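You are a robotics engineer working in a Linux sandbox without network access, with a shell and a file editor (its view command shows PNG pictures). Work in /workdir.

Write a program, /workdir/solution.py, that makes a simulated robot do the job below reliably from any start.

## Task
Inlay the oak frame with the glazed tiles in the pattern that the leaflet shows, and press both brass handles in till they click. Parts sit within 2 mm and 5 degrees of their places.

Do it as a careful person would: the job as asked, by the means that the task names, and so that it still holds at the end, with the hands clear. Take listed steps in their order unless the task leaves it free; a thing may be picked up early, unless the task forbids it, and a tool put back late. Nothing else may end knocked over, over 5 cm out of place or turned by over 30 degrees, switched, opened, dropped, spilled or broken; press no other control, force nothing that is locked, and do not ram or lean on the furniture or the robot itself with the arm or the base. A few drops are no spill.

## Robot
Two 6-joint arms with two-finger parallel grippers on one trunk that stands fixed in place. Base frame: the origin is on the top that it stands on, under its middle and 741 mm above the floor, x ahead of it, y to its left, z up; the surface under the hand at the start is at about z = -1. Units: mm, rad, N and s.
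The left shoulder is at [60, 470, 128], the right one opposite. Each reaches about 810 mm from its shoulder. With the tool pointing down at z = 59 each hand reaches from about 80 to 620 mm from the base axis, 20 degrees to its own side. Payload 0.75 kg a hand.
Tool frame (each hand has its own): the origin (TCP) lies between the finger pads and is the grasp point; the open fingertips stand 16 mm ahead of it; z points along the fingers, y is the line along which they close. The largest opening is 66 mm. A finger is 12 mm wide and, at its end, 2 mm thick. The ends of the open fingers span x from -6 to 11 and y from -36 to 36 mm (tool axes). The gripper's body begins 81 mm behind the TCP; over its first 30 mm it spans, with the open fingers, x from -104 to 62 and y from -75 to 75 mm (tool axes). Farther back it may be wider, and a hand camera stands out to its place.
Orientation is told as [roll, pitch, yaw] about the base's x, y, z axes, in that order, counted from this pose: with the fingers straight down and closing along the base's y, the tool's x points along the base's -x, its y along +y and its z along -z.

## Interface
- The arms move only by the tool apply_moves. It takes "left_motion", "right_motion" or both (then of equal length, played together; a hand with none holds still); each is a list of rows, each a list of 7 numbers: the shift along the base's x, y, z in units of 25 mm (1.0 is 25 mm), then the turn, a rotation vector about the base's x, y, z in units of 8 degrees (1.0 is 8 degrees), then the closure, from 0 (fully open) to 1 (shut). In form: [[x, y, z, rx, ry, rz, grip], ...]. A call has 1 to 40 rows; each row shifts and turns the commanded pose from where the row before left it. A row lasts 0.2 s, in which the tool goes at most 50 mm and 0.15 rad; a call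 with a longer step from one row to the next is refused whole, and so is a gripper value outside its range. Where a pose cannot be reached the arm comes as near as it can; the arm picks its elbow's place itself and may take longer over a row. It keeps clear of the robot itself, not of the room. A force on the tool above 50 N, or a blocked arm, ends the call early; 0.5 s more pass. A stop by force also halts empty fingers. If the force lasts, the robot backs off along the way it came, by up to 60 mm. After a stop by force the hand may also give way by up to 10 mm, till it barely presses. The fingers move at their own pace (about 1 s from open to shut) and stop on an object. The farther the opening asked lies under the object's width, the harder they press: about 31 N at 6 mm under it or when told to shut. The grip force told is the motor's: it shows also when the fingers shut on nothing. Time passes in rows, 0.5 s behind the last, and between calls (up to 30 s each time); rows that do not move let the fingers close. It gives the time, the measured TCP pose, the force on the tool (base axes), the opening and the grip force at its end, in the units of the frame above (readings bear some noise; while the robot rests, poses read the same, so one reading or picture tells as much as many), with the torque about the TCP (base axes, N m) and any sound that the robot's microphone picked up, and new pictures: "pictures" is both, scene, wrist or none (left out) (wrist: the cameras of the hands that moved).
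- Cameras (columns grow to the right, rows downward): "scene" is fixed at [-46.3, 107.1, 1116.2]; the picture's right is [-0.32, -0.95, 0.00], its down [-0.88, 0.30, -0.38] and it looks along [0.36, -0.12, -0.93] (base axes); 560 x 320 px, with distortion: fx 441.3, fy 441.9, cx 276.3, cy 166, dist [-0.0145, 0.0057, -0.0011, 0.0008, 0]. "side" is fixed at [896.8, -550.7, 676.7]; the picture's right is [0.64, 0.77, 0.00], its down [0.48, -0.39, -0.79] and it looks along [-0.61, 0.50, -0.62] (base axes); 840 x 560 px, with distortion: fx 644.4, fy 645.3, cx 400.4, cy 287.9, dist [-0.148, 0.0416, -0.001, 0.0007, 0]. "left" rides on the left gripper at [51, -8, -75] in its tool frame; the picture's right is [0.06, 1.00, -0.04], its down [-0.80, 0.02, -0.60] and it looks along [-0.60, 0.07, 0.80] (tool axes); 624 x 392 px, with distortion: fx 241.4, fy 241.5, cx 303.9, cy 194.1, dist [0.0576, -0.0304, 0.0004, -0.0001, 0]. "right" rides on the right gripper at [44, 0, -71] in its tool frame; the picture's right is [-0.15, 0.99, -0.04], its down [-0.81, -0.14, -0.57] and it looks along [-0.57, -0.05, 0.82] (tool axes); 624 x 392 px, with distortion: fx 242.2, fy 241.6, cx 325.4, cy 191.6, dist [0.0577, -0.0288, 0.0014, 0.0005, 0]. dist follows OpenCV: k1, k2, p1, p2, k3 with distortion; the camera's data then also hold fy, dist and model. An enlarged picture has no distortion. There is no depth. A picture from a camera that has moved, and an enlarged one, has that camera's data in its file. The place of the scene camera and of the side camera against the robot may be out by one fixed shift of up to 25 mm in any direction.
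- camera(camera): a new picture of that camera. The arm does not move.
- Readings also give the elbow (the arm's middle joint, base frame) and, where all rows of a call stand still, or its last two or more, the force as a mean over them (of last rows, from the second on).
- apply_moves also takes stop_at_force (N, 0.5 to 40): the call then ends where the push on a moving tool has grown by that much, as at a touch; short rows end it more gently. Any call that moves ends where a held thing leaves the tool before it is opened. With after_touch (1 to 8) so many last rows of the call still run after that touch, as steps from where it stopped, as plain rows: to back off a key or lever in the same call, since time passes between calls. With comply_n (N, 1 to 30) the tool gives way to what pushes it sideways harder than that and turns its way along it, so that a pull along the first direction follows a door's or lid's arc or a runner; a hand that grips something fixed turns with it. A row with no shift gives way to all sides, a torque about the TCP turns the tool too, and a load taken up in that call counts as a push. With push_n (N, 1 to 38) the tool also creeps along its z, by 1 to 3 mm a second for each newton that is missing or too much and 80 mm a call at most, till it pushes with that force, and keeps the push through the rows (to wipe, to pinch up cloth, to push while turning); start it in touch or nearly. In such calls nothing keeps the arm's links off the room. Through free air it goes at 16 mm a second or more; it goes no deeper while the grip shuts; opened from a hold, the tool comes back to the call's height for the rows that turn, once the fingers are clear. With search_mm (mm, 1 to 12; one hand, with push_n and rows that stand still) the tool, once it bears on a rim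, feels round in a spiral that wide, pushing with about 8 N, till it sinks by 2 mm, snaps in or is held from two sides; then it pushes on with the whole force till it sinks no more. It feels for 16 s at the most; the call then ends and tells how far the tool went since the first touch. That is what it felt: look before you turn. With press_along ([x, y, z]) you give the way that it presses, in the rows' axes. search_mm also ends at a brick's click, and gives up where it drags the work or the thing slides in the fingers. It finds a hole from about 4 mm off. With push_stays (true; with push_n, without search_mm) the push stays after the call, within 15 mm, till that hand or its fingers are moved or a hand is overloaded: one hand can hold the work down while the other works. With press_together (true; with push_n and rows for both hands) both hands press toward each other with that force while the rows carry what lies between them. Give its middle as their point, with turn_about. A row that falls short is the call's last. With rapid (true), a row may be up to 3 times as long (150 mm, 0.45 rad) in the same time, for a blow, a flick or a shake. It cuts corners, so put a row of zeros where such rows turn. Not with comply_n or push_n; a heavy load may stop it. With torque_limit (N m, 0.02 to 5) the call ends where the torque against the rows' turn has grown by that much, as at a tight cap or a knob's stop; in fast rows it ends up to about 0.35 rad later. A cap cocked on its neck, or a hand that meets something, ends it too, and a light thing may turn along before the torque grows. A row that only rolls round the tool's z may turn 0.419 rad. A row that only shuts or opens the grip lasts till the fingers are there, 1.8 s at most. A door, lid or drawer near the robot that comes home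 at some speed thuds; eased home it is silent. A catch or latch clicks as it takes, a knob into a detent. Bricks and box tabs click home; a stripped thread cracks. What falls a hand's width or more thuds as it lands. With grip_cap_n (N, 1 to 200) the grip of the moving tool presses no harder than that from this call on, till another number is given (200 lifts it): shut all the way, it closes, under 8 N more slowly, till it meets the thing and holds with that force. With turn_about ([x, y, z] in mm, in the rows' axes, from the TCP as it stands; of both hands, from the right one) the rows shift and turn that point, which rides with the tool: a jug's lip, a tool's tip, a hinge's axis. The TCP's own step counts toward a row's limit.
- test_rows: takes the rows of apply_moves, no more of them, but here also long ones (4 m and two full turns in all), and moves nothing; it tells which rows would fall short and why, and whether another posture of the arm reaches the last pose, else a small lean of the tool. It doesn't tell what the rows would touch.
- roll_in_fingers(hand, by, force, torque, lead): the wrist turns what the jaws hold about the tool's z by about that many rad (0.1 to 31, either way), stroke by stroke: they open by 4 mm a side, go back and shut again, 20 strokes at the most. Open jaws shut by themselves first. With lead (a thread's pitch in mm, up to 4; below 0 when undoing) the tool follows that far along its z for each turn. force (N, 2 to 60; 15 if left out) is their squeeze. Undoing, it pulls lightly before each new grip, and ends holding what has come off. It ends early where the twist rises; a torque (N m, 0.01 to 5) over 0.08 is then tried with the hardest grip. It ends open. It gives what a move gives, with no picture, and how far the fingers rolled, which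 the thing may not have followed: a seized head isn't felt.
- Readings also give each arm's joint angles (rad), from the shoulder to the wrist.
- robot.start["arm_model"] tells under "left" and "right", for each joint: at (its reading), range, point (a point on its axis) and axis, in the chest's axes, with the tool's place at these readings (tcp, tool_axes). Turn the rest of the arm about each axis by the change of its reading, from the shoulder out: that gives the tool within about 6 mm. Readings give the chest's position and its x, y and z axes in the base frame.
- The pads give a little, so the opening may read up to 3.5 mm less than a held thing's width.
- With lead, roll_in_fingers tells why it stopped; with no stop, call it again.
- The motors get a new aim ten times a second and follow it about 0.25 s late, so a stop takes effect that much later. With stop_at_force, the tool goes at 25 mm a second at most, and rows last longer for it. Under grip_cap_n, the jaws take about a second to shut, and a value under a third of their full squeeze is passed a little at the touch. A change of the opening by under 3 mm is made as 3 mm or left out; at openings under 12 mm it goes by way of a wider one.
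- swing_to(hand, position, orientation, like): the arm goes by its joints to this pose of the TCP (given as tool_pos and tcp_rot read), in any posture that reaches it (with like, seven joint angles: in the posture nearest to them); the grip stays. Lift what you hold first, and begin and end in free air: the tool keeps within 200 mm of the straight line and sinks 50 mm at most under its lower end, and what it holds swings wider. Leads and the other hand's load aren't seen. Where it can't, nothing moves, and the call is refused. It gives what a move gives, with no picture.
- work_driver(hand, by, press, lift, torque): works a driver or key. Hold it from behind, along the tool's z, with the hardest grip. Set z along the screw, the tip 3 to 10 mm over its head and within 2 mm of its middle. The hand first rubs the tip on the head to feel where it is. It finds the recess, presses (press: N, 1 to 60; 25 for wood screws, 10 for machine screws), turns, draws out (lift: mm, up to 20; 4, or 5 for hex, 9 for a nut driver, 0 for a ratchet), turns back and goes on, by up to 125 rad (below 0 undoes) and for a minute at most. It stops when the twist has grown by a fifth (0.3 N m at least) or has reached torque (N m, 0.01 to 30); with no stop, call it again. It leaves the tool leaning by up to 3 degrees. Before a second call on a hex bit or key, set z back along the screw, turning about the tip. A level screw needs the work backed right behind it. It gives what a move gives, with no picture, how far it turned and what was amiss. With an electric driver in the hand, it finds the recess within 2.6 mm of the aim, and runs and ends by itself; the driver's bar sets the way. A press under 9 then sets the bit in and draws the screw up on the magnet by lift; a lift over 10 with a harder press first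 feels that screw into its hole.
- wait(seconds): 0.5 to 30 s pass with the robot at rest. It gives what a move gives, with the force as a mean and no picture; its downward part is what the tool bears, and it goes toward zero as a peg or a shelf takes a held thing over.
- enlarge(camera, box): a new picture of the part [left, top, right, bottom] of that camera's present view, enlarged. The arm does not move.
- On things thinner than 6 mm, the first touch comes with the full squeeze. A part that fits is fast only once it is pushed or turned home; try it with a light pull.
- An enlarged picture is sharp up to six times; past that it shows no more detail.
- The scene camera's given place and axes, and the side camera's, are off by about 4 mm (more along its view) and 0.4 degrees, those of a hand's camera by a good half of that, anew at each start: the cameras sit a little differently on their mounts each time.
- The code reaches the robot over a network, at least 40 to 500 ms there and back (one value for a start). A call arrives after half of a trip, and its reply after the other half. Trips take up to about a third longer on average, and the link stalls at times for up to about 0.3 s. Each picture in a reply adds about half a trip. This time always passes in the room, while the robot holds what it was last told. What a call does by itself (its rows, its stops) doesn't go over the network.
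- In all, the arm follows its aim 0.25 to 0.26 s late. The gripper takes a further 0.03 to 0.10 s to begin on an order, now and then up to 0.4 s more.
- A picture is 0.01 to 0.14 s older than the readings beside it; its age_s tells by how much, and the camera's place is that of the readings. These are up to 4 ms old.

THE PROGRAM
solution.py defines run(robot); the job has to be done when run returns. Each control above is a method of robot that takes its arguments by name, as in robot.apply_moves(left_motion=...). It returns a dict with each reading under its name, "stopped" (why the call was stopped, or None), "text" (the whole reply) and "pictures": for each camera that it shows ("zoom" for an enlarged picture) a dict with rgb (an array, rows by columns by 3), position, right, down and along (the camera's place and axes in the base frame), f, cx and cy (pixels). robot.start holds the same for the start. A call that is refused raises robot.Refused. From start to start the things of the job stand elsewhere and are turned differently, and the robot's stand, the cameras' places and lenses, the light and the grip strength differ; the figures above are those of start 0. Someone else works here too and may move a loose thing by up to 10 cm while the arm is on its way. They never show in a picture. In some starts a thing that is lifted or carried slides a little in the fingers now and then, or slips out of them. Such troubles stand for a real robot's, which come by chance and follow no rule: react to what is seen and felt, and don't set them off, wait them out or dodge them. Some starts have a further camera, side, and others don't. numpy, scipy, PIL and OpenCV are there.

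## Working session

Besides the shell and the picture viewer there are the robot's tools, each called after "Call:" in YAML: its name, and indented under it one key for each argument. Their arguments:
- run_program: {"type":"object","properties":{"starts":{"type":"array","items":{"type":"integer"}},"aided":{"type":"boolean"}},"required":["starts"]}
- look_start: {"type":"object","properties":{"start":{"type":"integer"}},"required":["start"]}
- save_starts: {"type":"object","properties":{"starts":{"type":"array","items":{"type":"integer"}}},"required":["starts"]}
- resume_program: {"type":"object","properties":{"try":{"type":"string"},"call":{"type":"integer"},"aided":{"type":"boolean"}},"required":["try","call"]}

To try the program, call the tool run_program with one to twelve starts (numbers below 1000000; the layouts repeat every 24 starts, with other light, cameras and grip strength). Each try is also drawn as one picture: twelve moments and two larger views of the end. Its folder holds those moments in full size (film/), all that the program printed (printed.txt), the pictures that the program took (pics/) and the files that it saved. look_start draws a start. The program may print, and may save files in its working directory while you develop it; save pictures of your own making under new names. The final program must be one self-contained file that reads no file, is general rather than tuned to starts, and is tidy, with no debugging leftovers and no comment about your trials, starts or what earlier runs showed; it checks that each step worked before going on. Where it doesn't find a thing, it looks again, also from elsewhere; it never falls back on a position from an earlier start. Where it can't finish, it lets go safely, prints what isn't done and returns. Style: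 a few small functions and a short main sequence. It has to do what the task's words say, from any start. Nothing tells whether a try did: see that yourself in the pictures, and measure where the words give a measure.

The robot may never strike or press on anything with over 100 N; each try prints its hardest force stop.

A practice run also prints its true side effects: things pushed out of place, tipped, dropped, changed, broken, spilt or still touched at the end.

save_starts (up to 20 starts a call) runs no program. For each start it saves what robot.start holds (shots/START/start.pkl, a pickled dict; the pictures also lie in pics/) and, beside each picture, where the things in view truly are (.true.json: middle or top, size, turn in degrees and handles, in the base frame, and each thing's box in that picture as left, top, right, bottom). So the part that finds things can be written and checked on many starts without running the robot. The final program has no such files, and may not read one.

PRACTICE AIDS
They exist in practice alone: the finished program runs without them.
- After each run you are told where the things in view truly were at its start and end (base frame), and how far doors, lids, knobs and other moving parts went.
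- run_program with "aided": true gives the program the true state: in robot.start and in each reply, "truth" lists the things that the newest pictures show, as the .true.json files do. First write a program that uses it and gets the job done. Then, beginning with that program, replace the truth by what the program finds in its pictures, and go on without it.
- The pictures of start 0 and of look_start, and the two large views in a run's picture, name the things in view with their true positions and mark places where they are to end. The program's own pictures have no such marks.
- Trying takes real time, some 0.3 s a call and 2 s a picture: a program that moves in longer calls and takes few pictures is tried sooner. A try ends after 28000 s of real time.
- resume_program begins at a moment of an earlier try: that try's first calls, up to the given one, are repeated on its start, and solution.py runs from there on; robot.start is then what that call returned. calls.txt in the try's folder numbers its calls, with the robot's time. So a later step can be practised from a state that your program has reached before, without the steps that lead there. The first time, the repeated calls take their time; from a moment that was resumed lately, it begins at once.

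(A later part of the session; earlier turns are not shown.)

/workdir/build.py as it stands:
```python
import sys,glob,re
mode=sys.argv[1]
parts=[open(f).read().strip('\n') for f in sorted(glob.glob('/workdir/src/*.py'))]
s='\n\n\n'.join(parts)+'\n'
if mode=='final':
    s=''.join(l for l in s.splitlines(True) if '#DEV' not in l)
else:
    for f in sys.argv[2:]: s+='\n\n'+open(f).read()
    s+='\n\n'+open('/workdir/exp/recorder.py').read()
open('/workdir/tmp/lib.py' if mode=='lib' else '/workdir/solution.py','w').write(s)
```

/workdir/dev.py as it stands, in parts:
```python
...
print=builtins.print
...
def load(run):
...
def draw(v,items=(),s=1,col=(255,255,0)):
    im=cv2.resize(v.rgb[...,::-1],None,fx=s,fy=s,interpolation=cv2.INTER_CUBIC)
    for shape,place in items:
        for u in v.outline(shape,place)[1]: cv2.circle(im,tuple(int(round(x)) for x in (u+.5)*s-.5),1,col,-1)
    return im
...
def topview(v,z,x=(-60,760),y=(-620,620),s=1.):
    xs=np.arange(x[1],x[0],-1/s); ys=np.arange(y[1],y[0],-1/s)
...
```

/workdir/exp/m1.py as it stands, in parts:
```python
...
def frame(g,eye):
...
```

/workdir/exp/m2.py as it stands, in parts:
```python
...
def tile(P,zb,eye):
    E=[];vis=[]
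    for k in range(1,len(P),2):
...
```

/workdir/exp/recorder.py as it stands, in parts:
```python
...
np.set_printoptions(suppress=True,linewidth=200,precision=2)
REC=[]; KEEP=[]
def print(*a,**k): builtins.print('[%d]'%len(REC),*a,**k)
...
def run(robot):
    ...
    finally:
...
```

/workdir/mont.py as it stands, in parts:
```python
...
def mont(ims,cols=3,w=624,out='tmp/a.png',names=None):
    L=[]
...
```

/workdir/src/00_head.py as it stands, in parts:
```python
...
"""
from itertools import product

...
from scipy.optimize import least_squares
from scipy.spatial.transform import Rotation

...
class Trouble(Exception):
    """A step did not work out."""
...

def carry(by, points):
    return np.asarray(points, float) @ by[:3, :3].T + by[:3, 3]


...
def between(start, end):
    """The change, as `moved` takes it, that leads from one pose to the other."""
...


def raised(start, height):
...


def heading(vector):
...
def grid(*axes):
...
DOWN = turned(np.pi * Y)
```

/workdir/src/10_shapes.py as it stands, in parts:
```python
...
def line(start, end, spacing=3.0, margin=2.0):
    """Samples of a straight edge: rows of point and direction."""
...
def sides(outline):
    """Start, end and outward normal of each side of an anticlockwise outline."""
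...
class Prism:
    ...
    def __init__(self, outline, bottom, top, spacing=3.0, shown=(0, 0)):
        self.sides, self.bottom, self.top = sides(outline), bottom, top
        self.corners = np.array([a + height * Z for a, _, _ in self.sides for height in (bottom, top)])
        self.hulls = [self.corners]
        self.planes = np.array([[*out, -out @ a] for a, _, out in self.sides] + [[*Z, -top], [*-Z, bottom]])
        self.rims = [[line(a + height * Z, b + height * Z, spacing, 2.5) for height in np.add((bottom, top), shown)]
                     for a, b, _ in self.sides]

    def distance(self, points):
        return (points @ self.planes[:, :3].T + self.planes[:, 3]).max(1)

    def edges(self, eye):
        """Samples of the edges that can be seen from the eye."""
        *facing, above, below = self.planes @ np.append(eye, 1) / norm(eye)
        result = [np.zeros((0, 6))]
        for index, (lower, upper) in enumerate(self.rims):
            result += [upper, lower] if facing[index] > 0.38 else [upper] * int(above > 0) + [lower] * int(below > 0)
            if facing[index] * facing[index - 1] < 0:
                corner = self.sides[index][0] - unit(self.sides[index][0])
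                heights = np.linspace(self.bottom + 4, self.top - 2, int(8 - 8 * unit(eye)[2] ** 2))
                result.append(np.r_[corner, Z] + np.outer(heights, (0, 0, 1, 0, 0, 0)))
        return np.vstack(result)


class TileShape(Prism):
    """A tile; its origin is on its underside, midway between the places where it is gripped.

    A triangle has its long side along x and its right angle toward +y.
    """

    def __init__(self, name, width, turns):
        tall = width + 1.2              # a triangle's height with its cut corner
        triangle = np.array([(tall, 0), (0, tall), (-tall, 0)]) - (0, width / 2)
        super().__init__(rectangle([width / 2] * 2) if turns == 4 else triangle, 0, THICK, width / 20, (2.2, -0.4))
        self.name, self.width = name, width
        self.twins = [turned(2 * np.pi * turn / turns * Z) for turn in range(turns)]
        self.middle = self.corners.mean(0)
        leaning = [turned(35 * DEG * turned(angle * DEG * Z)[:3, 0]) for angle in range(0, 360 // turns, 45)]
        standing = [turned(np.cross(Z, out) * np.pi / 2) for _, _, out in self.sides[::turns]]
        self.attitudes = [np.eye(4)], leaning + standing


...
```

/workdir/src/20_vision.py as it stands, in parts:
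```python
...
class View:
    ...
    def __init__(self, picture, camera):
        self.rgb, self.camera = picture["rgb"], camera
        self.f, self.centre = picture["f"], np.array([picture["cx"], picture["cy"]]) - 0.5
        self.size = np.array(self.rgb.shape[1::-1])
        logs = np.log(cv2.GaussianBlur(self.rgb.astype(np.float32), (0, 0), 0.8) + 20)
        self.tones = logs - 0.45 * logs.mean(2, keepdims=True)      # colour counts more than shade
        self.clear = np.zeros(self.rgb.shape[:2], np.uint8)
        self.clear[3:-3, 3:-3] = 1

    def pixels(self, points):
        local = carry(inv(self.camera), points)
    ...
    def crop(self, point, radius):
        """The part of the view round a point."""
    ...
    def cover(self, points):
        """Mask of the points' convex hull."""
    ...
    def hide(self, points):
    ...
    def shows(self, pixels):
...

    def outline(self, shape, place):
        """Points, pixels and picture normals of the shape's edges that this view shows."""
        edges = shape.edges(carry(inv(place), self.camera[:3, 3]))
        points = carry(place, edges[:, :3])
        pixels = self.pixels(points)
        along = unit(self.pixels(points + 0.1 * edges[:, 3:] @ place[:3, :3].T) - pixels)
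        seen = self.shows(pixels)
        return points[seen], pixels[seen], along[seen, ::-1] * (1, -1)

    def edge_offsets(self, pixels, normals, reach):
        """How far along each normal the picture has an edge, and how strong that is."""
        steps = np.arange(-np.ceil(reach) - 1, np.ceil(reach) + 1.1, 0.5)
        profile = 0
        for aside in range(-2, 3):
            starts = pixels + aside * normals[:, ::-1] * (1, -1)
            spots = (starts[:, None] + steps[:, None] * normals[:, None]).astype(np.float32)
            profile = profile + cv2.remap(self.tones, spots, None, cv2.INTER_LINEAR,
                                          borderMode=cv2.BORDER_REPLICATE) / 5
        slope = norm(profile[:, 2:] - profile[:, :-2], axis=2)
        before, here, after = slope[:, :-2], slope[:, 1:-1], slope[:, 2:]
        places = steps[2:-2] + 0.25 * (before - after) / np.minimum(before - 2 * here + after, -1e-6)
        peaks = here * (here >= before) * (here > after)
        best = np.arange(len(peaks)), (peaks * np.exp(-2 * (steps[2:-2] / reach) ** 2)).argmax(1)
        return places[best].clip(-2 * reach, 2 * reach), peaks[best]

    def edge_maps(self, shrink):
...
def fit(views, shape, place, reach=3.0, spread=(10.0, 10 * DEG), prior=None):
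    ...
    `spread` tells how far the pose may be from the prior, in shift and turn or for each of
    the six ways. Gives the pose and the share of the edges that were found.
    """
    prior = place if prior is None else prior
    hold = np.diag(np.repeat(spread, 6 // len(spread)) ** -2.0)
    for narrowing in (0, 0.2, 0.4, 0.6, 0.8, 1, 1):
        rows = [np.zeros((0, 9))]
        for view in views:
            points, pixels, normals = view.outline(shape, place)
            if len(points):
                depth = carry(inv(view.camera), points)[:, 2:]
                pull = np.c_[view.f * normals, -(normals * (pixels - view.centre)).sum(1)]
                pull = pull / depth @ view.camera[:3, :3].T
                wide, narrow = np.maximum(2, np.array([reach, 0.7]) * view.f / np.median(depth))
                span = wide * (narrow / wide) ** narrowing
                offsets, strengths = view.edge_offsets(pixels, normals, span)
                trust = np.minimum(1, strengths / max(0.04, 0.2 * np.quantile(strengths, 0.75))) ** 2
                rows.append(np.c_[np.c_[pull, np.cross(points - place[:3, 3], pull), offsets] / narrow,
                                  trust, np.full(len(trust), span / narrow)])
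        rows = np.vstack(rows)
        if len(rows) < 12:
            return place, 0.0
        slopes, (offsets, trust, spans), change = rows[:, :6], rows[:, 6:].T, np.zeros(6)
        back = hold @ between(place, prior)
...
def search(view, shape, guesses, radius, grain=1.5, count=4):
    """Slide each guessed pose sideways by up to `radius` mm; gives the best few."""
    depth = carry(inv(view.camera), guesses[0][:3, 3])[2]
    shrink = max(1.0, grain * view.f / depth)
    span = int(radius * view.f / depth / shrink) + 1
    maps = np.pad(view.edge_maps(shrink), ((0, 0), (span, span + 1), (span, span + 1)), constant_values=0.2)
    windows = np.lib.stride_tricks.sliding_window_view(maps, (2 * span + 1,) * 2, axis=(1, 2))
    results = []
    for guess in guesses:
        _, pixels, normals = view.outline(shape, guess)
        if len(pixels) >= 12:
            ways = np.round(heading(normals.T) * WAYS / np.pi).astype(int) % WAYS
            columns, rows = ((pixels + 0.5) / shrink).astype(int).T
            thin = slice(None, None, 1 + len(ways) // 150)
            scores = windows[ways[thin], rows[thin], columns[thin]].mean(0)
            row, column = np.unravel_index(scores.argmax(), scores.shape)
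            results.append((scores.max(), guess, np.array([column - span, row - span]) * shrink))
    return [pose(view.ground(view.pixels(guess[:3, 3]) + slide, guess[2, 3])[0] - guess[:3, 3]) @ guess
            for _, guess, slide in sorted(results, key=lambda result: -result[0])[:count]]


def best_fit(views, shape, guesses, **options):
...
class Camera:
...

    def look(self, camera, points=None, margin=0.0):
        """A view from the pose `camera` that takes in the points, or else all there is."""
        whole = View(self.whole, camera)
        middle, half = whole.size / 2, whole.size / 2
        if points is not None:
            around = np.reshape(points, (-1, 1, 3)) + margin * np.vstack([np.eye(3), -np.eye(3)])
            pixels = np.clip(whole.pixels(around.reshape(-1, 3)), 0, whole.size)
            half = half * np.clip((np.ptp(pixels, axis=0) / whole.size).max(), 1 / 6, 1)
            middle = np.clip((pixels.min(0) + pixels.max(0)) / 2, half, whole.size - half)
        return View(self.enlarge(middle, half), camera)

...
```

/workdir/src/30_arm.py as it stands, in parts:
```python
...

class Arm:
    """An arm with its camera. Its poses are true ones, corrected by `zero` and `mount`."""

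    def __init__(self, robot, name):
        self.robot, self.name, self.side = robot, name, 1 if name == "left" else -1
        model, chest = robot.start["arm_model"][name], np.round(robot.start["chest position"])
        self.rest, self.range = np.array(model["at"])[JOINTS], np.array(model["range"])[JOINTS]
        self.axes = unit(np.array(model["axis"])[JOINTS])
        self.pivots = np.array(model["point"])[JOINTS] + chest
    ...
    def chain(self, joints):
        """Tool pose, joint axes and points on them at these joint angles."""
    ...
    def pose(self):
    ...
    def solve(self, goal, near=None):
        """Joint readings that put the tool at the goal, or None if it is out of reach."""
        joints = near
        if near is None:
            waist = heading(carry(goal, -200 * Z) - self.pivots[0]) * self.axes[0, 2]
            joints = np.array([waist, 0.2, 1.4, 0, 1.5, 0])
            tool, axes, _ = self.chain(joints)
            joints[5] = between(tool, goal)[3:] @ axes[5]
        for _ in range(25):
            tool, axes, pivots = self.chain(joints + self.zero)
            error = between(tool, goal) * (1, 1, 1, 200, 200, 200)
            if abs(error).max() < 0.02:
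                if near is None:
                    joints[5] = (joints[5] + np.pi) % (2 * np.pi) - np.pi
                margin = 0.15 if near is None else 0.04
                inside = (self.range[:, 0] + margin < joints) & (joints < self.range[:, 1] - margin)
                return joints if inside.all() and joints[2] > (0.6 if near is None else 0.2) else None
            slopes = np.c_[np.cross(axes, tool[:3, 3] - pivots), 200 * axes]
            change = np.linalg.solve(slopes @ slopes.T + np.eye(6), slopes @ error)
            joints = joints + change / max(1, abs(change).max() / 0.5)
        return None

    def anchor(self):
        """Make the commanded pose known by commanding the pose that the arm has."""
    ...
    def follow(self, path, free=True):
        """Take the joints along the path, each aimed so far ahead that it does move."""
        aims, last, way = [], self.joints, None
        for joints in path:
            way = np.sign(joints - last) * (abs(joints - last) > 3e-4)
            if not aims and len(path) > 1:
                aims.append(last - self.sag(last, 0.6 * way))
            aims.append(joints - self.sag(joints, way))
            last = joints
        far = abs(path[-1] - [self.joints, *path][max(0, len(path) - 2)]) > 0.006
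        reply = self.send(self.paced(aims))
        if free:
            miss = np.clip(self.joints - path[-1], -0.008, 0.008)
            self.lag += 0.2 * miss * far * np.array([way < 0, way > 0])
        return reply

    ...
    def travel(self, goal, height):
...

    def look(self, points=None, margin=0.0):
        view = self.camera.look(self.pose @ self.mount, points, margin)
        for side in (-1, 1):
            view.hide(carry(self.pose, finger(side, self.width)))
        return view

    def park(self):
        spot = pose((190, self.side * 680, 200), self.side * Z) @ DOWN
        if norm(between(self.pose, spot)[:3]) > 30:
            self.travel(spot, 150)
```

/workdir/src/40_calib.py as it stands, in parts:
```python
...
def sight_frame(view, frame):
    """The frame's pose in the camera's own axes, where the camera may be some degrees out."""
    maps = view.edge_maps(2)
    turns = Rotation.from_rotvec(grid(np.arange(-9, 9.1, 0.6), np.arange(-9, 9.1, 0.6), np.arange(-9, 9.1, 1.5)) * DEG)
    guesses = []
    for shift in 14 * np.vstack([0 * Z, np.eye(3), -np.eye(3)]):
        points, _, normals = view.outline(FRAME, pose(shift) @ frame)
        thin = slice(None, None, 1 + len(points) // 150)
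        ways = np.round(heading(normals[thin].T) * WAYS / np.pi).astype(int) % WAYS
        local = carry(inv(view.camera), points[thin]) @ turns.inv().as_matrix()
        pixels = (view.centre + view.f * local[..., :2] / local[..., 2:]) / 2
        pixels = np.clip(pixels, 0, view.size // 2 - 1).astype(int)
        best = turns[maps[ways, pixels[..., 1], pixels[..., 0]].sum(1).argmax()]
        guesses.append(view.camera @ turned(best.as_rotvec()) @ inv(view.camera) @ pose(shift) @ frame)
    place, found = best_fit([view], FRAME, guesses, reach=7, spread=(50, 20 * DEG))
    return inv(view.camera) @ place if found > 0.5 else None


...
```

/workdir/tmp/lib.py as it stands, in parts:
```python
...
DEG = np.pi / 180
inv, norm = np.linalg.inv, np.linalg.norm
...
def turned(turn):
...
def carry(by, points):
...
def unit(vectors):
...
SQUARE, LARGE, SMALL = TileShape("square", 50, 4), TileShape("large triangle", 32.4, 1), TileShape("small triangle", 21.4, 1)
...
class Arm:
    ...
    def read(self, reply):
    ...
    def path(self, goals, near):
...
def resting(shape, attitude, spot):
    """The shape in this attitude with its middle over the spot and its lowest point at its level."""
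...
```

```bash
cd /workdir && cat > tmp/t.py <<'E'
import sys; sys.path.insert(0,"/workdir")
from dev import *
for s in(24,26,27,29,30,31,32,33,34,35):
    st,rec,K,view=load('012_start%d'%s); o={'left':'','right':''}
    for k in K:
        if k['tag']=='tile' and not k['truth']['tilt']:
            v=view(k); t=k['truth']; S=[S for S in(SQUARE,LARGE,SMALL) if S.name in t['name']][0]
            g=[resting(S,turned(y*DEG*Z),np.r_[t['centre'][:2],t['centre'][2]-6.5]) for y in range(0,360//len(S.twins),6)]
            T,sh=best_fit([v],S,search(v,S,g,20,1.5,3),reach=4,spread=(10,10,8,1e-4,1e-4,10*DEG))
            d=carry(T,6.5*Z)-t['centre']; o[k['arm']]+=' %s%3d %+4.1f|%3.1f'%(S.name[0],norm(np.abs(t['centre'][:2])-(60,470)),d[2],norm(d[:2]))
    print(s,o['left'],'  ##',o['right'])
E
python3 tmp/t.py
```

```text
24  s279 -0.5|0.9 s217 -0.8|1.9 s344 +1.1|0.9 l289 +3.5|2.6 l343 +1.4|1.4   ##  s177 +0.6|4.2 s431 -1.4|3.3 s303 -1.2|4.7 l353 -0.5|3.1
26  s334 +0.8|2.8 s311 +0.2|3.6 s306 +1.4|4.2 l336 +1.1|4.0 l167 -2.3|3.7   ##  s358 -3.1|2.5 s312 -2.6|0.5 s396 -1.4|1.5 s229 -2.3|1.2 l422 -2.6|2.9
27  s338 -0.5|5.7 s322 -0.7|5.9 l464 +0.5|6.6 l314 +7.6|8.7 l435 +0.3|7.4   ##  s326 -1.7|4.7 s360 -1.9|5.0 s205 -2.7|4.0 l339 +1.3|7.0 l188 +1.2|5.4
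29  s265 -0.9|3.5 s366 -1.4|5.4 s295 -0.8|3.9 l355 -0.7|4.1 l411 -0.2|5.1   ##  s316 -1.0|2.3 s408 -1.2|3.3 s240 -0.4|3.6 s464 -1.6|3.6 l424 +2.7|3.2
30  s403 -1.9|6.7 s269 -2.5|7.1 s233 -0.0|5.6 s322 -0.7|4.7 l402 -0.0|4.2   ##  s432 -3.6|6.5 s407 -3.0|4.5 s482 -1.6|5.2 l380 +1.0|5.1
31  s348 -0.7|1.6 s248 -1.8|1.2 s362 -2.2|0.7 l463 +4.8|3.8 l287 -1.1|0.2   ##  s376 -1.4|3.4 s360 -4.1|2.9 s208 -2.2|1.9 s397 -0.0|5.7 l279 +0.0|2.2
32  s287 -0.2|3.4 s272 -2.8|4.6 s372 -1.2|3.1 l393 -0.6|2.7 l200 -2.3|4.7   ##  s283 -0.9|4.9 s280 -1.2|4.8 s434 -0.5|4.1 l201 +3.1|5.2 l347 -3.1|4.5
33  s156 -0.9|4.4 s238 -2.1|3.2 s287 -2.7|5.4 s269 -1.1|3.9 l330 -0.5|4.0   ##  s466 +0.2|2.5 s246 -0.7|2.5 s401 -1.8|2.2 l395 +1.1|3.1 l312 -1.6|2.0
34  s318 -1.6|2.3 s426 -2.2|1.3 s241 -1.1|2.5 s166 -1.3|1.6 l331 -0.2|1.6   ##  l317 +0.0|3.9 l374 -1.4|4.1 s187 -1.2|3.4 s378 -3.3|2.8 s318 -1.9|3.1
35  s241 -2.4|5.4 s253 -2.4|4.6 s358 -2.4|6.3 l274 +4.7|8.9 l359 -0.6|4.7   ##  s328 -3.9|6.3 s393 -3.9|5.1 s424 -4.6|3.3 l221 -0.5|5.6
```

```bash
cd /workdir && python3 - <<'E'
s=open('src/20_vision.py').read()
a=s.index('    def outline'); b=s.index('        before, here, after')
s=s[:a]+'''    def outline(self, shape, place):
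        """The shape's edges in this view: points, pixels, normals, and pixels of a second edge close by."""
        edges = shape.edges(carry(inv(place), self.camera[:3, 3]))
        points = carry(place, edges[:, :3])
        pixels = self.pixels(points)
        along = unit(self.pixels(points + 0.1 * edges[:, 3:6] @ place[:3, :3].T) - pixels)
        seconds = self.pixels(points + np.outer(edges[:, 6:].sum(1), place[:3, 2]))
        seen = self.shows(pixels)
        return points[seen], pixels[seen], along[seen, ::-1] * (1, -1), seconds[seen]

    def slopes(self, pixels, normals, steps):
        """How fast the picture changes at these steps along each normal."""
        profile = 0
        for aside in range(-2, 3):
            starts = pixels + aside * normals[:, ::-1] * (1, -1)
            spots = (starts[:, None] + steps[:, None] * normals[:, None]).astype(np.float32)
            profile = profile + cv2.remap(self.tones, spots, None, cv2.INTER_LINEAR, borderMode=cv2.BORDER_REPLICATE)
        return norm(profile[:, 2:] - profile[:, :-2], axis=2) / 5

    def edge_offsets(self, pixels, normals, seconds, reach):
        """How far along each normal the picture has an edge, and how strong that is."""
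        steps = np.arange(-np.ceil(reach) - 1, np.ceil(reach) + 1.1, 0.5)
        slope = self.slopes(pixels, normals, steps)
        second = cv2.dilate(self.slopes(seconds, normals, steps), np.ones((1, 7)))[:, 1:-1]
'''+s[b:]
s=s.replace('(peaks * np.exp(-2 * (steps','(peaks * second * np.exp(-4 * (steps')
s=s.replace('points, pixels, normals = view.outline','points, pixels, normals, seconds = view.outline').replace('edge_offsets(pixels, normals, span)','edge_offsets(pixels, normals, seconds, span)').replace('_, pixels, normals = view.outline','_, pixels, normals, _ = view.outline')
open('src/20_vision.py','w').write(s)
s=open('src/40_calib.py').read().replace('points, _, normals =','points, _, normals, _ ='); open('src/40_calib.py','w').write(s)
s=open('src/10_shapes.py').read()
a=s.index('        self.rims = [['); b=s.index('    def distance')
s=s[:a]+'''        self.rims = []                  # of each side: upper edge, lower edge, both as one
        for a, b, _ in self.sides:
            low, high = np.add((bottom, top), shown)
            rim = np.pad(line(a, b, spacing, 2.5), ((0, 0), (0, 1)))
            self.rims.append([rim + (0, 0, z, 0, 0, 0, drop) for z, drop in ((high, 0), (low, 0), (high, low - high))])

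'''+s[b:]
a=s.index('        """Samples of the edges that can be seen'); b=s.index('class TileShape')
s=s[:a]+'''        """Samples of the edges seen from the eye. A side that looks narrow gives one double edge."""
        *facing, above, below = self.planes @ np.append(eye, 1) / norm(eye)
        result = [np.zeros((0, 7))]
        for index, (upper, lower, double) in enumerate(self.rims):
            if facing[index] > 0:
                result += [upper, lower] if facing[index] > 0.45 else [double]
            else:
                result += [upper] * int(above > 0) + [lower] * int(below > 0)
            if facing[index] * facing[index - 1] < 0:
                corner = self.sides[index][0] - unit(self.sides[index][0])
                heights = np.linspace(self.bottom + 4, self.top - 2, int(8 - 8 * unit(eye)[2] ** 2))
                result += [np.r_[corner + height * Z, Z, 0] for height in heights]
        return np.vstack(result)


'''+s[b:]
open('src/10_shapes.py','w').write(s)
E
python3 tmp/t.py
```

```text
24  s279 -0.5|0.9 s217 -0.8|1.9 s344 +1.1|0.9 l289 +3.5|2.6 l343 +1.4|1.4   ##  s177 +0.9|3.7 s431 -0.9|2.9 s303 -1.2|4.8 l353 -0.4|3.0
26  s334 +0.9|2.8 s311 +0.2|3.6 s306 +1.4|4.2 l336 +1.1|4.0 l167 -2.5|3.7   ##  s358 -3.1|2.5 s312 -2.4|0.5 s396 -2.0|1.3 s229 -2.3|1.3 l422 -2.6|2.9
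27  s338 -0.5|5.7 s322 -0.7|5.9 l464 +0.5|6.6 l314 +0.2|6.6 l435 +0.3|7.4   ##  s326 -0.8|4.8 s360 -1.9|5.0 s205 -2.5|3.9 l339 +1.3|7.0 l188 +1.2|5.4
29  s265 -0.9|3.5 s366 -3.8|5.0 s295 -0.8|3.9 l355 -0.7|4.1 l411 -0.2|5.1   ##  s316 -0.0|1.8 s408 -1.2|3.3 s240 -0.4|3.6 s464 -1.4|4.2 l424 +2.7|3.2
30  s403 -1.9|6.7 s269 -2.5|7.1 s233 +0.0|5.6 s322 -0.7|4.7 l402 -0.0|4.2   ##  s432 -3.6|6.5 s407 -3.1|4.6 s482 -4.1|5.5 l380 +1.0|5.1
31  s348 -0.7|1.6 s248 -1.9|1.2 s362 -2.2|0.7 l463 -2.0|1.3 l287 -1.1|0.2   ##  s376 -1.4|3.4 s360 -4.1|2.8 s208 -2.0|2.0 s397 -3.3|3.9 l279 +0.0|2.2
32  s287 -0.2|3.4 s272 -2.7|4.6 s372 -1.2|3.0 l393 -0.6|2.7 l200 -2.3|4.7   ##  s283 -0.9|4.9 s280 -1.2|4.8 s434 -0.6|4.2 l201 +0.4|5.9 l347 -3.1|4.5
33  s156 -1.0|4.4 s238 -2.1|3.2 s287 -2.7|5.4 s269 -1.1|3.9 l330 -0.5|4.0   ##  s466 +0.3|2.5 s246 -1.1|2.6 s401 -1.8|2.2 l395 +1.1|3.1 l312 -1.6|2.0
34  s318 -2.8|3.0 s426 -2.2|1.3 s241 -1.0|2.5 s166 -1.3|1.6 l331 -0.2|1.6   ##  l317 +0.0|3.9 l374 -1.4|4.1 s187 -1.2|3.4 s378 -3.7|2.3 s318 -2.1|3.1
35  s241 -2.4|5.4 s253 -2.4|4.6 s358 -2.4|6.3 l274 -0.5|6.9 l359 -0.6|4.7   ##  s328 -3.7|6.2 s393 -3.9|5.1 s424 -4.6|3.3 l221 -0.5|5.6
```

```bash
cd /workdir && cat > src/10_shapes.py <<'E'
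# ---------------------------------------------------------------- the kit's shapes

PITCH = 76.0                                    # diagonal of a square pocket
INNER, OUTER = (113.0, 75.1), (146.9, 88.9)     # half sizes of the frame's rim
RIM, BOARD = 8.4, 9.6                           # rim over the frame's floor, floor over the mat
HOLE = (133.0, 35.0)
RIB = np.array([(-0.9, 0), (-0.9, 2.2), (0, 3.5), (0.9, 2.2), (0.9, 0)])     # cross section
THICK = 13.0                                    # of a tile
TUBE, BAR, PIN = 4.3, 28.0, 8.0                 # a handle's radius, bar over collars, pin length
TIP = np.array([3.9, 0.4, 15])                  # middle of the fingertips in the tool frame

Grasp = namedtuple("Grasp", "tool width cost")  # the tool's pose in the part's frame


def line(start, end, spacing=3.0, margin=2.0):
    """Samples of a straight edge: rows of point and direction."""
    start, end = np.array(start, float), np.array(end, float)
    length, way = norm(end - start), unit(end - start)
    steps = np.linspace(margin, length - margin, max(2, int(length / spacing)))
    return np.c_[start + np.outer(steps, way), np.tile(way, (len(steps), 1))]


def ring(centre, radius, count=16):
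    """Samples of a level circle."""
    angles = np.linspace(0, 2 * np.pi, count, endpoint=False)
    spokes = np.c_[np.cos(angles), np.sin(angles), 0 * angles]
    return np.c_[centre + radius * spokes, np.cross(Z, spokes)]


def sides(outline):
    """Start, end and outward normal of each side of an anticlockwise outline."""
    points = np.c_[outline, np.zeros(len(outline))]
    return [(a, b, np.cross(unit(b - a), Z)) for a, b in zip(points, np.roll(points, -1, 0))]


def rectangle(half):
    return np.array([(1, 1), (-1, 1), (-1, -1), (1, -1)]) * np.array(half, float)


def pinches(at, width, cost=0.0):
    """Grasps with the fingertips at the pose `at`, coming down its z and closing along its y."""
    return [Grasp(at @ pose(aside * Y, lean * DEG * Y) @ yawed(flip) @ DOWN @ pose(-TIP), width,
                  cost + abs(aside) / 2 + (lean / 15) ** 2)
            for aside, lean, flip in product((0, -3, 3), (0, -15, 15, -30, 30), (0, 180))]


class Shape:
    """A body made of convex pieces, each given by its corners."""

    def __init__(self, *pieces):
        self.pieces, self.corners = pieces, np.vstack(pieces)
        self.middle = self.corners.mean(0)
        self.planes = [np.unique(ConvexHull(piece).equations.round(5), axis=0).T for piece in pieces]

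    def distance(self, points):
        return np.min([(points @ planes[:3] + planes[3]).max(-1) for planes in self.planes], axis=0)

    def hides(self, points, eye):
        """Which of the points the body keeps from the eye."""
        hidden = False
        for planes in self.planes:
            outside, nearing = points @ planes[:3] + planes[3] - 0.4, unit(points - eye) @ planes[:3] + 1e-9
            enter = np.where(nearing > 0, outside / nearing, 3).max(1)
            hidden |= enter < np.where(nearing < 0, outside / nearing, 999).min(1)
        return hidden


class Prism(Shape):
    """An upright body on an anticlockwise outline; `bevels` shift its lower and upper edges."""
    twins = [yawed(0), yawed(180)]      # turns that leave it as it was
    attitudes = [np.eye(4)], []         # how it lies as a rule, and how else it may

    def __init__(self, outline, bottom, top, spacing=3.0, bevels=(0, 0)):
        super().__init__(np.array([(*corner, height) for corner in outline for height in (bottom, top)]))
        self.sides, self.bottom, self.top = sides(outline), bottom, top
        low, high = np.add((bottom, top), bevels)
        self.rims = []                  # for each side: upper edge, lower edge, both as one double edge
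        for a, b, _ in self.sides:
            rim = np.pad(line(a, b, spacing, 2.5), ((0, 0), (0, 1)))
            self.rims.append([rim + (0, 0, z, 0, 0, 0, drop) for z, drop in ((high, 0), (low, 0), (high, low - high))])

    def edges(self, eye):
        """Samples of the edges seen from the eye. A side that looks narrow gives a double edge."""
        facing = [(eye - a) @ out / norm(eye) for a, _, out in self.sides]
        result = [np.zeros((0, 7))]
        for index, (upper, lower, double) in enumerate(self.rims):
            if facing[index] > 0:
                result += [upper, lower] if facing[index] > 0.45 else [double]
            else:
                result += [upper] * int(eye[2] > self.top) + [lower] * int(eye[2] < self.bottom)
            if facing[index] * facing[index - 1] < 0:
                corner = self.sides[index][0] - unit(self.sides[index][0])
                heights = np.linspace(self.bottom + 4, self.top - 2, int(8 - 8 * unit(eye)[2] ** 2))
                result.append([*corner, *Z, 0] + np.outer(heights, np.eye(7)[2]))
        return np.vstack(result)


class TileShape(Prism):
    """A tile; its origin is on its underside, midway between the places where it is gripped.

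    A triangle has its long side along x and its right angle toward +y.
    """

    def __init__(self, name, width, turns):
        tall = width + 1.2              # a triangle's height with its cut corner
        triangle = np.array([(tall, 0), (0, tall), (-tall, 0)]) - (0, width / 2)
        super().__init__(rectangle([width / 2] * 2) if turns == 4 else triangle, 0, THICK, width / 20, (2.2, -0.4))
        self.name, self.twins = name, [yawed(yaw) for yaw in range(0, 360, 360 // turns)]
        self.face = np.array([THICK * Z + share * a for a, _, _ in self.sides for share in np.linspace(0.1, 0.6, 8)])
        leaning = [turned(35 * DEG * yawed(yaw)[:3, 0]) for yaw in range(0, 360 // turns, 45)]
        self.attitudes = [np.eye(4)], leaning + self.tipped(90)
        self.grasps = [grasp for twin in self.twins[:2] for grasp in pinches(raised(twin, THICK - 5.5), width)]
        for a, b, out in self.sides:
            at = np.eye(4)
            at[:3] = np.c_[unit(a - b), Z, -out, self.middle + ((a - self.middle) @ out - 11) * out]
            self.grasps += pinches(at, THICK)

    def tipped(self, degrees):
        """The attitudes of the tile tipped up so far on each of its sides."""
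        return [turned(degrees * DEG * np.cross(Z, out)) for _, _, out in self.sides]


class HandleShape(Shape):
    """A handle; its origin is midway between the collars' undersides, x runs along the bar, z up."""
    name, twins = "handle", [yawed(0), yawed(180)]
    attitudes = [turned(96 * DEG * X)], [turned(roll * DEG * X) for roll in (0, 25, 50, 72, 120)]

    def __init__(self):
        tube = (-TUBE, TUBE)
        super().__init__(grid((-34, 34), tube, tube) + BAR * Z,
                         *[grid(tube, tube, (-PIN, BAR)) + x * X for x in (-35, 35)])
        bend = np.linspace(0.1, 1.47, 6)
        half = np.vstack([line((0, 0, BAR), (24, 0, BAR), 2.4, 1.2), line((35, 0, 6), (35, 0, 17), 2, 1),
                          [(24 + 11 * np.sin(a), 0, 17 + 11 * np.cos(a), np.cos(a), 0, -np.sin(a)) for a in bend],
                          line((35, 0, -1), (35, 0, -5.5), 1, 0)])
        self.spine = np.vstack([half, half * (-1, 1, 1, -1, 1, 1)])
        self.radii = np.where(self.spine[:, 2:3] > 0, TUBE, 2.8)
        self.discs = [(np.array((x, 0, z)), ring((x, 0, z), radius, count), face) for x in (-35, 35)
                      for z, radius, count, face in ((0, 6.9, 14, -1), (2.5, 6.9, 14, 1), (-PIN, 1.6, 5, -1))]
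        self.corners = np.vstack([self.edges(1000 * way)[::2, :3] for way in (Y, Z, Y - Z, -Y - Z)])
        self.face = self.spine[:, :3]
        self.grasps = []
        for x, roll, depth in product((0, -14, 14), range(-156, 157, 12), (7, 3.5)):
            at = pose((x, 0, BAR), roll * DEG * X) @ pose(-depth * Z)
            self.grasps += pinches(at, 2 * TUBE, abs(x) / 7 - depth / 4)
        for x, roll in product((-35, 35), (-110, -90, -70, 70, 90, 110)):
            at = pose((x, 0, 11), 90 * DEG * Y) @ turned(roll * DEG * X) @ pose(-4.5 * Z)
            self.grasps += pinches(at, 2 * TUBE, 6)

    def edges(self, eye):
        aside = self.radii * unit(np.cross(self.spine[:, 3:], eye - self.spine[:, :3]))
        result = [self.spine + side * np.c_[aside, 0 * aside] for side in (-1, 1)]
        for centre, rim, face in self.discs:
            sight = eye - centre
            result.append(rim[((rim[:, :3] - centre) @ sight > 0) != (face * sight[2] > 0)])
        return np.vstack(result)


class FrameShape(Shape):
    """The frame; its origin is the middle of its floor, x runs along its length."""

    def __init__(self):
        inner, outer = sides(rectangle(INNER)), sides(rectangle(OUTER))
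        super().__init__(Prism(rectangle(INNER), -BOARD, 0).corners,
                         *[np.array([corner + z * Z for corner in (*within[:2], *without[:2]) for z in (-BOARD, RIM)])
                           for within, without in zip(inner, outer)])
        self.rim = np.vstack([ring((x, y, RIM), 3.35) for x, y in rectangle(HOLE)]
                             + [line(a + RIM * Z, b + RIM * Z) for a, b, _ in inner + outer])
        self.ribs = [(line(a, b, 5, 6), out) for centre in grid((-1, 0, 1), (-0.5, 0.5))
                     for a, b, out in sides(PITCH * (centre + [(0.5, 0), (0, 0.5), (-0.5, 0), (0, -0.5)]))]
        self.face = grid((-123, 123), range(-80, 81, 10), [RIM])

    def edges(self, eye):
        ribs = []
        for rib, out in self.ribs:
            across = RIB @ (1, (rib[0, :3] - eye) @ out / eye[2])
            ribs += [rib + [*(side * out + height * Z), 0, 0, 0] for side, height in RIB[[across.argmin(), across.argmax()]]]
        ribs = np.vstack(ribs)
        sight = eye - ribs[:, :3]
        at_rim = ribs[:, :2] + sight[:, :2] * (RIM - ribs[:, 2:3]) / sight[:, 2:]
        return np.vstack([self.rim, ribs[(abs(at_rim) + 1 < INNER).all(1)]])


FRAME, HANDLE = FrameShape(), HandleShape()
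SQUARE = TileShape("square", 50, 4)
LARGE = TileShape("large triangle", 32.4, 1)
SMALL = TileShape("small triangle", 21.4, 1)
STRIP = Prism(rectangle((48, 11)), 0, 7.6)      # a handle's wooden holder
MAT = Prism(rectangle((450, 150)), -12, 0, 8)
TABLE = Shape(grid((-2000, 2000), (-2000, 2000), (-500, MAT.bottom)))
LEAFLET = Prism(rectangle((210.5, 150)) + (0, 150), -0.1, 0, 8)
EASEL = Shape(grid((-212, 212), (0, 302), (-200, 0)))       # the leaflet with what is behind it
TRUNK = Shape(*[Prism(ring((x, y, 0), radius, 8)[:, :2], -20, top).corners for x, y, radius, top in [
    (0, 0, 60, 75), (0, 0, 25, 900), *[(60, y, *size) for y in (-470, 470) for size in ((105, 12), (65, 80), (50, 200))]]])


def facing(x, y, way, z=0):
    return pose((x, y, z), (heading(way) - np.pi / 2) * Z)


SIGNS = list(product((-1, 1), (-1, 1)))
STEPS = [       # the leaflet's steps in their order: colour, shape and places in the frame
    ("red", SQUARE, [facing(38 * x, 0, (1, 1)) for x in (-1, 1)]),
    ("yellow", SQUARE, [facing(0, 38 * y, (1, 1)) for y in (-1, 1)]),
    ("teal", SQUARE, [facing(76 * x, 38 * y, (1, 1)) for x, y in SIGNS]),
    ("white", LARGE, [facing(38 * x, 58 * y, (0, -y)) for x, y in SIGNS]),
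    ("yellow", LARGE, [facing(96 * x, 0, (-x, 0)) for x in (-1, 1)]),
    ("red", SMALL, [facing(103.8 * x, 65.8 * y, (x, y)) for x, y in SIGNS]),
    ("brass", HANDLE, [facing(HOLE[0] * x, 0, (x, 0), RIM) for x in (-1, 1)]),
]
E
python3 - <<'E'
s=open('src/00_head.py').read()
s=s.replace('from itertools import product','from collections import namedtuple\nfrom itertools import islice, product').replace('from scipy.spatial.transform','from scipy.spatial import ConvexHull\nfrom scipy.spatial.transform')
s=s.replace('def carry(','''def yawed(degrees):
    return turned(degrees * DEG * Z)


def carry(''')
open('src/00_head.py','w').write(s)
s=open('src/20_vision.py').read()
s=s.replace('''        self.clear[3:-3, 3:-3] = 1
''','''        self.clear[3:-3, 3:-3] = 1
        self.blockers = []              # things that may stand in front of what is fitted
''').replace('''        seen = self.shows(pixels)
''','''        seen = self.shows(pixels)
        for thing in self.blockers:
            back = inv(thing.place)
            seen &= ~thing.shape.hides(carry(back, points), carry(back, self.camera[:3, 3]))
''').replace('''    def outline(self''','''    def tint(self, points):
        """The colour at these points, as logs of red over green and green over blue."""
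        pixels = self.pixels(points)
        columns, rows = pixels[self.shows(pixels)].astype(int).T
        return np.median(-np.diff(self.tones[rows, columns]), axis=0) if len(rows) else np.zeros(2)

    def outline(self''')
open('src/20_vision.py','w').write(s)
s=open('src/30_arm.py').read()
a=s.index('TIP = '); b=s.index('class Arm')
s=s[:a]+'''BODY = [grid((-35, 0, 35), (-75, -38, 0, 38, 75), (-81, -125)),        # rails
        grid((-104, -75, -45), (-25, 0, 25), (-81, -110, -145)),       # bracket
        grid((40, 62), (-22, 22), (-62, -100)),                        # camera
        grid((-40, 40), (-40, 40), (-160, -200, -240))]                # wrist


def fingers(opening):
    """Points on both fingers in the tool frame."""
    x, y, back = grid((-1, 0, 1), (0, 1), (0, 3, 7, 12, 20, 32, 60)).T
    finger = np.c_[x * (5 + 0.23 * back), opening / 2 + y * (2 + 0.4 * back), -back]
    return [TIP + finger * (1, side, 1) for side in (-1, 1)]


'''+s[b:]
a=s.index('        joints = near\n'); b=s.index('        for _ in range(25):')
s=s[:a]+'''        wrist = carry(goal @ inv(self.tool), self.pivots[4]) - self.pivots[1]
        if not 130 < norm(wrist) < (590 if near is None else 606):
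            return None
        joints = near
        if near is None:
            bend = 2 * np.arccos(norm(wrist) / 606)
            joints = np.array([-heading(wrist), np.arccos(unit(wrist)[2]) - bend / 2 - 0.2, bend + 0.2, 0, 0, 0])
            turn = inv(self.chain(joints)[0]) @ goal
            joints[3:] = -heading(turn[:, 2]), np.arccos(turn[2, 2].clip(-1, 1)), -heading(turn[2] * (-1, 1, 1, 1))
            if joints[4] < 0.35:
                return None
'''+s[b:]
s=s.replace('joints[2] > (0.6 if near is None else 0.2)','joints[2] > 0.2')
a=s.index('    def look(self')
s=s[:a]+'''    def look(self, points=None, margin=0.0):
        return self.masked(self.camera.look(self.pose @ self.mount, points, margin))

    def masked(self, view, pieces=()):
        for piece in [*fingers(self.width), *pieces]:
            view.hide(carry(self.pose, np.vstack([piece + shift for shift in grid(*[(-0.7, 0.7)] * 3)])))
        return view

    def park(self):
        spot = pose((190, self.side * 680, 200), self.side * Z) @ DOWN
        if norm(between(self.pose, spot)[:3]) > 30:
            self.travel(spot, 150)
'''
s=s.replace('''        if free:
            miss =''','''        if abs(self.joints - path[-1]).max() > 0.12:
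            self.anchor()
            raise Trouble(f"the {self.name} arm fell short")
        if free:
            miss =''')
open('src/30_arm.py','w').write(s)
E
cat > src/50_bench.py <<'E'
# ---------------------------------------------------------------- what lies where

class Thing:
    """A body at a place; for a part also what is known of its colour."""

    def __init__(self, shape, place):
        self.shape, self.place = shape, place
        self.tint, self.seen_close, self.failures = np.zeros(2), False, 0

    @property
    def middle(self):
        return carry(self.place, self.shape.middle)

    @property
    def colour(self):
        red, yellow = self.tint
        if self.shape is HANDLE:
            return "brass"
        if self.shape is SMALL or (self.shape is SQUARE and red - yellow / 2 > 0.25):
            return "red"
        if self.shape is SQUARE and red < -0.12:
            return "teal"
        return "yellow" if yellow > 0.55 else "white"

    def distance(self, points):
        return self.shape.distance(carry(inv(self.place), points))


class Slot:
    """A part's place in the frame."""

    def __init__(self, colour, shape, place):
        self.colour, self.shape, self.place, self.filled = colour, shape, place, False

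    def __str__(self):
        return f"{self.colour} {self.shape.name} at {self.place[:2, 3].round()}"


def resting(shape, attitude, spot):
    """The shape in this attitude with its middle over the spot and its lowest point at its level."""
    offset = np.append(carry(attitude, shape.middle)[:2], (shape.corners @ attitude[2, :3]).min())
    return pose(spot - offset) @ attitude


def recognise(view, shapes, spots, radius):
    """The thing of one of these shapes that is seen best within `radius` of a spot, or None."""
    best, thing = 0.62, None
    for rare in (0, 1):
        for shape in shapes:
            guesses = [resting(shape, yawed(yaw) @ attitude, spot) for spot in spots for attitude in shape.attitudes[rare]
                       for yaw in range(0, 360 // (len(shape.twins) if attitude[2, 2] == 1 else 1), 6 + 3 * rare)]
            guesses = search(view, shape, guesses, radius) if guesses else []
            for tilt in (20 * DEG,) if rare else (DEG / 4, 15 * DEG):
                place, found = best_fit([view], shape, guesses, reach=4, spread=(10, 10, 4, tilt, tilt, 10 * DEG))
                print('      ', getattr(shape, 'name', 'strip'), rare, round(found, 2)) if VERBOSE else 0 #DEV
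                found -= 0.04 * (rare + (tilt > DEG)) + 0.06 * (shape is SMALL)
                if found > best:
                    best, thing = found, Thing(shape, place)
                    thing.tint = view.tint(carry(place, shape.face))
                    thing.score = found #DEV
        if best > 0.8:
            break
    return thing


class Bench:
    """The frame, the loose parts and all that the hands have to keep clear of."""

    def __init__(self, frame, view):
        guesses = [raised(frame, -BOARD) @ yawed(yaw) for yaw in np.arange(-8, 8.1, 0.5)]
        mat, found = best_fit([view], MAT, search(view, MAT, guesses, 120, 2.5), reach=8,
                              spread=(20, 20, 0.01, 1e-4, 1e-4, DEG))
        guesses = [mat @ pose((0, -175, MAT.bottom)) @ yawed(yaw) @ turned(60 * DEG * X) for yaw in range(170, 191)]
        leaflet, shown = best_fit([view], LEAFLET, search(view, LEAFLET, guesses, 100, 2.5), reach=10,
                                  spread=(20, 20, 0.1, DEG, DEG, 3 * DEG))
        if min(found, shown) < 0.35:
            raise Trouble("the mat or the leaflet was not found")
        self.frame, self.mat = Thing(FRAME, frame), Thing(MAT, mat)
        self.furniture = [Thing(EASEL, leaflet), Thing(TRUNK, np.eye(4))]
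        self.slots = [Slot(colour, shape, place) for colour, shape, places in STEPS for place in places]
        self.loose = []

    def laid(self, but=None):
        return [Thing(slot.shape, self.frame.place @ slot.place) for slot in self.slots if slot.filled and slot is not but]

    def ground(self):
        return [Thing(TABLE, self.mat.place), self.mat, self.frame] + self.laid()

    def obstacles(self, but=None):
        return self.ground() + self.furniture + [thing for thing in self.loose if thing is not but]

    def under(self, point):
        """The spot on the table, mat or frame under the point."""
        column = grid(point[:1], point[1:2], self.mat.place[2, 3] + np.arange(30, -13, -0.5))
        return column[np.argmax(clearance(self.ground(), column) < 0.25)]

    def missing(self):
        """The shapes of which fewer lie about than are still needed."""
        needed, there = [slot.shape for slot in self.slots if not slot.filled], [thing.shape for thing in self.loose]
        return [shape for shape in (SQUARE, LARGE, SMALL, HANDLE) if there.count(shape) < needed.count(shape)]

    def leads(self, view):
        """A map of the view's edges that nothing known accounts for."""
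        level = self.mat.place[2, 3]
        tones = cv2.GaussianBlur(view.tones, (0, 0), 1)
        edges = np.hypot(*[norm(cv2.Sobel(tones, cv2.CV_32F, *order), axis=2) for order in ((1, 0), (0, 1))]) / 8
        pixels = np.indices(view.size).T.reshape(-1, 2)
        reach = abs(view.ground(pixels, level)[:, :2] - (330, 0)) < (330, 660)
        edges *= view.clear * reach.all(1).reshape(edges.shape)
        known = [carry(self.furniture[0].place, LEAFLET.corners), *TRUNK.pieces]
        known += [carry(self.mat.place, [a, b, a + MAT.bottom * Z, b + MAT.bottom * Z]) for a, b, _ in MAT.sides]
        known += [carry(thing.place, piece) for thing in self.loose + self.laid() for piece in thing.shape.pieces]
        edges *= 1 - cv2.dilate(np.max([view.cover(points) for points in known], axis=0), np.ones((11, 11)))
        edges *= 1 - 0.7 * cv2.dilate(view.cover(carry(self.frame.place, FRAME.corners)), np.ones((11, 11)))
        return edges

    def survey(self, view):
        """Follow up the strongest leads in the view till all parts are found."""
        leads, wood = self.leads(view), view.tint(carry(self.frame.place, FRAME.face))
        for _ in range(70):
            if not self.missing() and sum(thing.shape is STRIP for thing in self.loose) >= 2:
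                break
            pixel = cv2.minMaxLoc(cv2.blur(leads, (25, 25)))[3]
            spot = self.under(view.ground(pixel, self.mat.place[2, 3] + THICK / 2)[0])
            thing = recognise(view.crop(spot, 110), (SQUARE, LARGE, SMALL, HANDLE, STRIP), [spot], 40)
            print('   lead', spot.round(), thing and (getattr(thing.shape, 'name', 'strip'), p6(thing.place), round(thing.score, 2), thing.tint)) if VERBOSE else 0 #DEV
            cv2.circle(leads, pixel, 20, 0, -1)
            if thing is None or clearance(self.loose + self.laid(), carry(thing.place, thing.shape.face)).min() < -0.5:
                continue
            if self.frame.distance(thing.middle) > THICK or norm(thing.tint - wood) > 0.2:
                self.loose.append(thing)
                for piece in thing.shape.pieces:
                    leads *= 1 - cv2.dilate(view.cover(carry(thing.place, piece)), np.ones((15, 15)))
                    view.hide(carry(thing.place, piece))


def clearance(things, points):
    """How far each point is from the nearest of the things."""
    return np.min([np.full(np.shape(points)[:-1], 999.0)] + [thing.distance(points) for thing in things], axis=0)
E
python3 - <<'E'
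s=open('/workdir/src/10_shapes.py').read()
s=s.replace('''        self.face = np.array([THICK * Z + share * a for a, _, _ in self.sides for share in np.linspace(0.1, 0.6, 8)])
''','').replace('''        low, high = np.add(''','''        self.face = np.array([(top - 1) * Z + share * a for a, _, _ in self.sides for share in np.linspace(0.1, 0.6, 8)])
        low, high = np.add(''')
open('/workdir/src/10_shapes.py','w').write(s)
s=open('/workdir/exp/recorder.py').read()
s=s.replace('REC=[]; KEEP=[]','''REC=[]; KEEP=[]; VERBOSE=0
def p6(T): return None if T is None else np.r_[T[:3,3],Rotation.from_matrix(T[:3,:3]).as_euler('xyz',degrees=True)].round(1)
def d6(A,B): return (between(A,B)*[1,1,1,57.3,57.3,57.3]).round(1)''')
open('/workdir/exp/recorder.py','w').write(s)
E
cat > exp/t_survey.py <<'E'
import sys; sys.path.insert(0,"/workdir")
from dev import *
import dev
from multiprocessing import Pool
def go(run):
    st,rec,K,view=load(run); fr=K[0]['frame']; v=view([k for k in K if k['tag']=='scan'][0]); t=time.time()
    n=[0]; r0=recognise
    def spy(*a): n[0]+=1; return r0(*a)
    dev.recognise=spy
    b=Bench(fr,v); b.survey(v)
    o=[f"{(t_.colour[0]+t_.shape.name[:2]) if t_.shape is not STRIP else 'st'}{round(t_.score*100)}"+('/%d'%(np.arccos(t_.place[2,2])/DEG) if t_.place[2,2]<.99 else '') for t_ in b.loose]
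    print(run[-3:],n[0],'%.0fs'%(time.time()-t),len(b.loose),[s.name for s in b.missing()],' '.join(sorted(o,key=lambda s:s[1:3]+s[0])))
    v.clear[:]=1; v.rgb=draw(v,[(t.shape,t.place) for t in b.loose],col=(255,0,255))[...,::-1]
    pickle.dump([(getattr(t.shape,'name','strip'),t.place,t.tint) for t in b.loose],open('tmp/loose_%s.pkl'%run,'wb'))
    return topview(v,fr[2,3],(20,620),(-600,600),.8)
runs=sys.argv[1:]
if len(runs)==1: dev.VERBOSE=1
cv2.setNumThreads(1)
with Pool(2) as p: ims=p.map(go,runs)
mont(ims[:6],2,960)
if ims[6:]: mont(ims[6:12],2,960,'tmp/b.png')
E
OMP_NUM_THREADS=1 python3 exp/t_survey.py 012_start{24,26,27,29,30,31,32,33,34,35}
```

```text
t24 36 21s 31 [] bha84/95 bha87/95 wla81/91 wla100 wla65 wla99 wla70/89 wla91/91 wla100 wla68 wla99 wla100 wla63 yla96/12 rsm74/99 rsm93 rsm93 rsm89 rsm77/91 rsm94 rsm65 rsq94 rsq96 tsq100 tsq99 wsq100 wsq100 ysq99 ysq99 st96 st99
t26 70 50s 41 ['square', 'handle'] bha89/95 wla67 wla100 wla98 wla99 wla66/78 wla65 wla100 wla68 wla69 wla90 wla80/100 wla71/94 wla66/93 wla80/100 wla66/89 wla64/9 yla99 yla84/9 yla66/19 rsm71/97 rsm83 rsm94 rsm90 rsm90 rsm72/99 rsm66/90 rsm75/12 rsm69/99 rsq100 rsq99 tsq99 tsq99 wsq99 ysq99 ysq100 st63 st75/23 st70 st91 st95
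t32 70 47s 46 ['handle'] bha89/95 wla67 wla100 wla99 wla98 wla67 wla100 wla67 wla62/95 wla68/9 wla74/100 wla78 yla96 yla98 yla63 yla68/41 yla64 rsm76/107 rsm71 rsm94 rsm93 rsm92 rsm88 rsm80/81 rsm81/96 rsm78/108 rsq99 tsq91 tsq90/12 tsq94 wsq100 wsq100 wsq66 ysq94 ysq98 ysq73 ysq71 ysq71 ysq69 ysq69 ysq96 ysq72 ysq94 st100 st62 st92
t33 70 51s 40 ['square'] bha84/95 bha87/95 bha68/26 wla100 wla98 wla79/87 wla99 wla65/42 wla79/89 wla66 wla69 wla95 wla66 yla98 rsm88 rsm68/95 rsm83/90 rsm91 rsm64 rsm80/96 rsm74/96 rsm70/98 rsm79/19 rsm66 rsq98 tsq99 tsq98 tsq99 wsq64 ysq100 st64 st64 st63 st63 st63 st68 st75 st83/18 st99 st99
t27 70 47s 43 ['handle'] wla75/89 wla100 wla99 wla69 wla62/8 wla100 wla100 wla68 wla70/95 wla100 wla69/9 wla64 wla93 wla64 wla81/95 wla86/92 wla75/89 wla73/88 yla96 yla100 rsm94 rsm90 rsm94 rsm93 rsm67/95 rsm80/99 rsm65/95 rsm65/88 rsm73/98 rsq94 rsq98 tsq96/16 tsq91/12 tsq99 wsq100 wsq100 ysq100 st64 st64 st76/16 st83 st91 st94
t29 34 15s 32 [] bha96/95 bha100/95 bha100/95 bha100/95 bha100/95 wla100 wla100 wla100 wla100 wla68 wla68 wla100 yla98 rsm89/10 rsm94 rsm94 rsm94 rsq99 rsq100 tsq87/12 wsq91 wsq97 wsq100 wsq100 wsq85/37 wsq99 ysq100 st100 st85 st90 st91 st91
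t30 25 13s 25 [] bha81/96 bha85/97 wla89/91 wla98 wla100 wla99 yla83 yla95 rsm86 rsm93 rsm92 rsm70/92 rsm63/88 rsq100 rsq96 tsq91/17 tsq99 tsq94 tsq98 wsq99 ysq98 st100 st68 st73/14 st99
t31 26 14s 26 [] bha87/95 bha84/95 wla100 wla97 wla100 wla100 wla100 wla65 yla97 rsm68/93 rsm91 rsm94 rsm78/94 rsm94 rsm93 rsq99 rsq100 tsq91/13 tsq96 wsq100 wsq73 ysq98 ysq100 st100 st77 st91
t34 70 45s 43 ['handle'] bha85/95 wla99 wla100 wla99 wla100 wla71/19 wla72 wla65/86 wla78 wla75/90 wla73/90 wla82/96 wla66 wla77/87 wla81 wla95/15 wla62/40 wla80/15 wla82/89 wla75/88 yla97 yla96 rsm93 rsm90 rsm94 rsm93 rsm69 rsm64/92 rsm66/88 rsm73 rsq69/18 rsq99 rsq76/36 tsq96 tsq99 tsq100 tsq96 wsq98 wsq100 st100 st65 st74/8 st90
t35 70 49s 45 ['handle'] bha86/95 wla78/98 wla96/9 wla99 wla99 wla67 wla99 wla79 wla80/92 wla74/98 wla68 wla70/91 wla78/96 wla72/89 wla86/88 wla68 wla79/96 wla74/90 wla68 yla94 yla100 rsm81 rsm92 rsm90 rsm94 rsm94 rsm70/90 rsm78/99 rsm65/90 rsm73 rsq100 tsq92/13 tsq96 tsq100 tsq99 wsq100 wsq99 wsq63/92 wsq63 wsq71 ysq94 st100 st77 st88/18 st98
```

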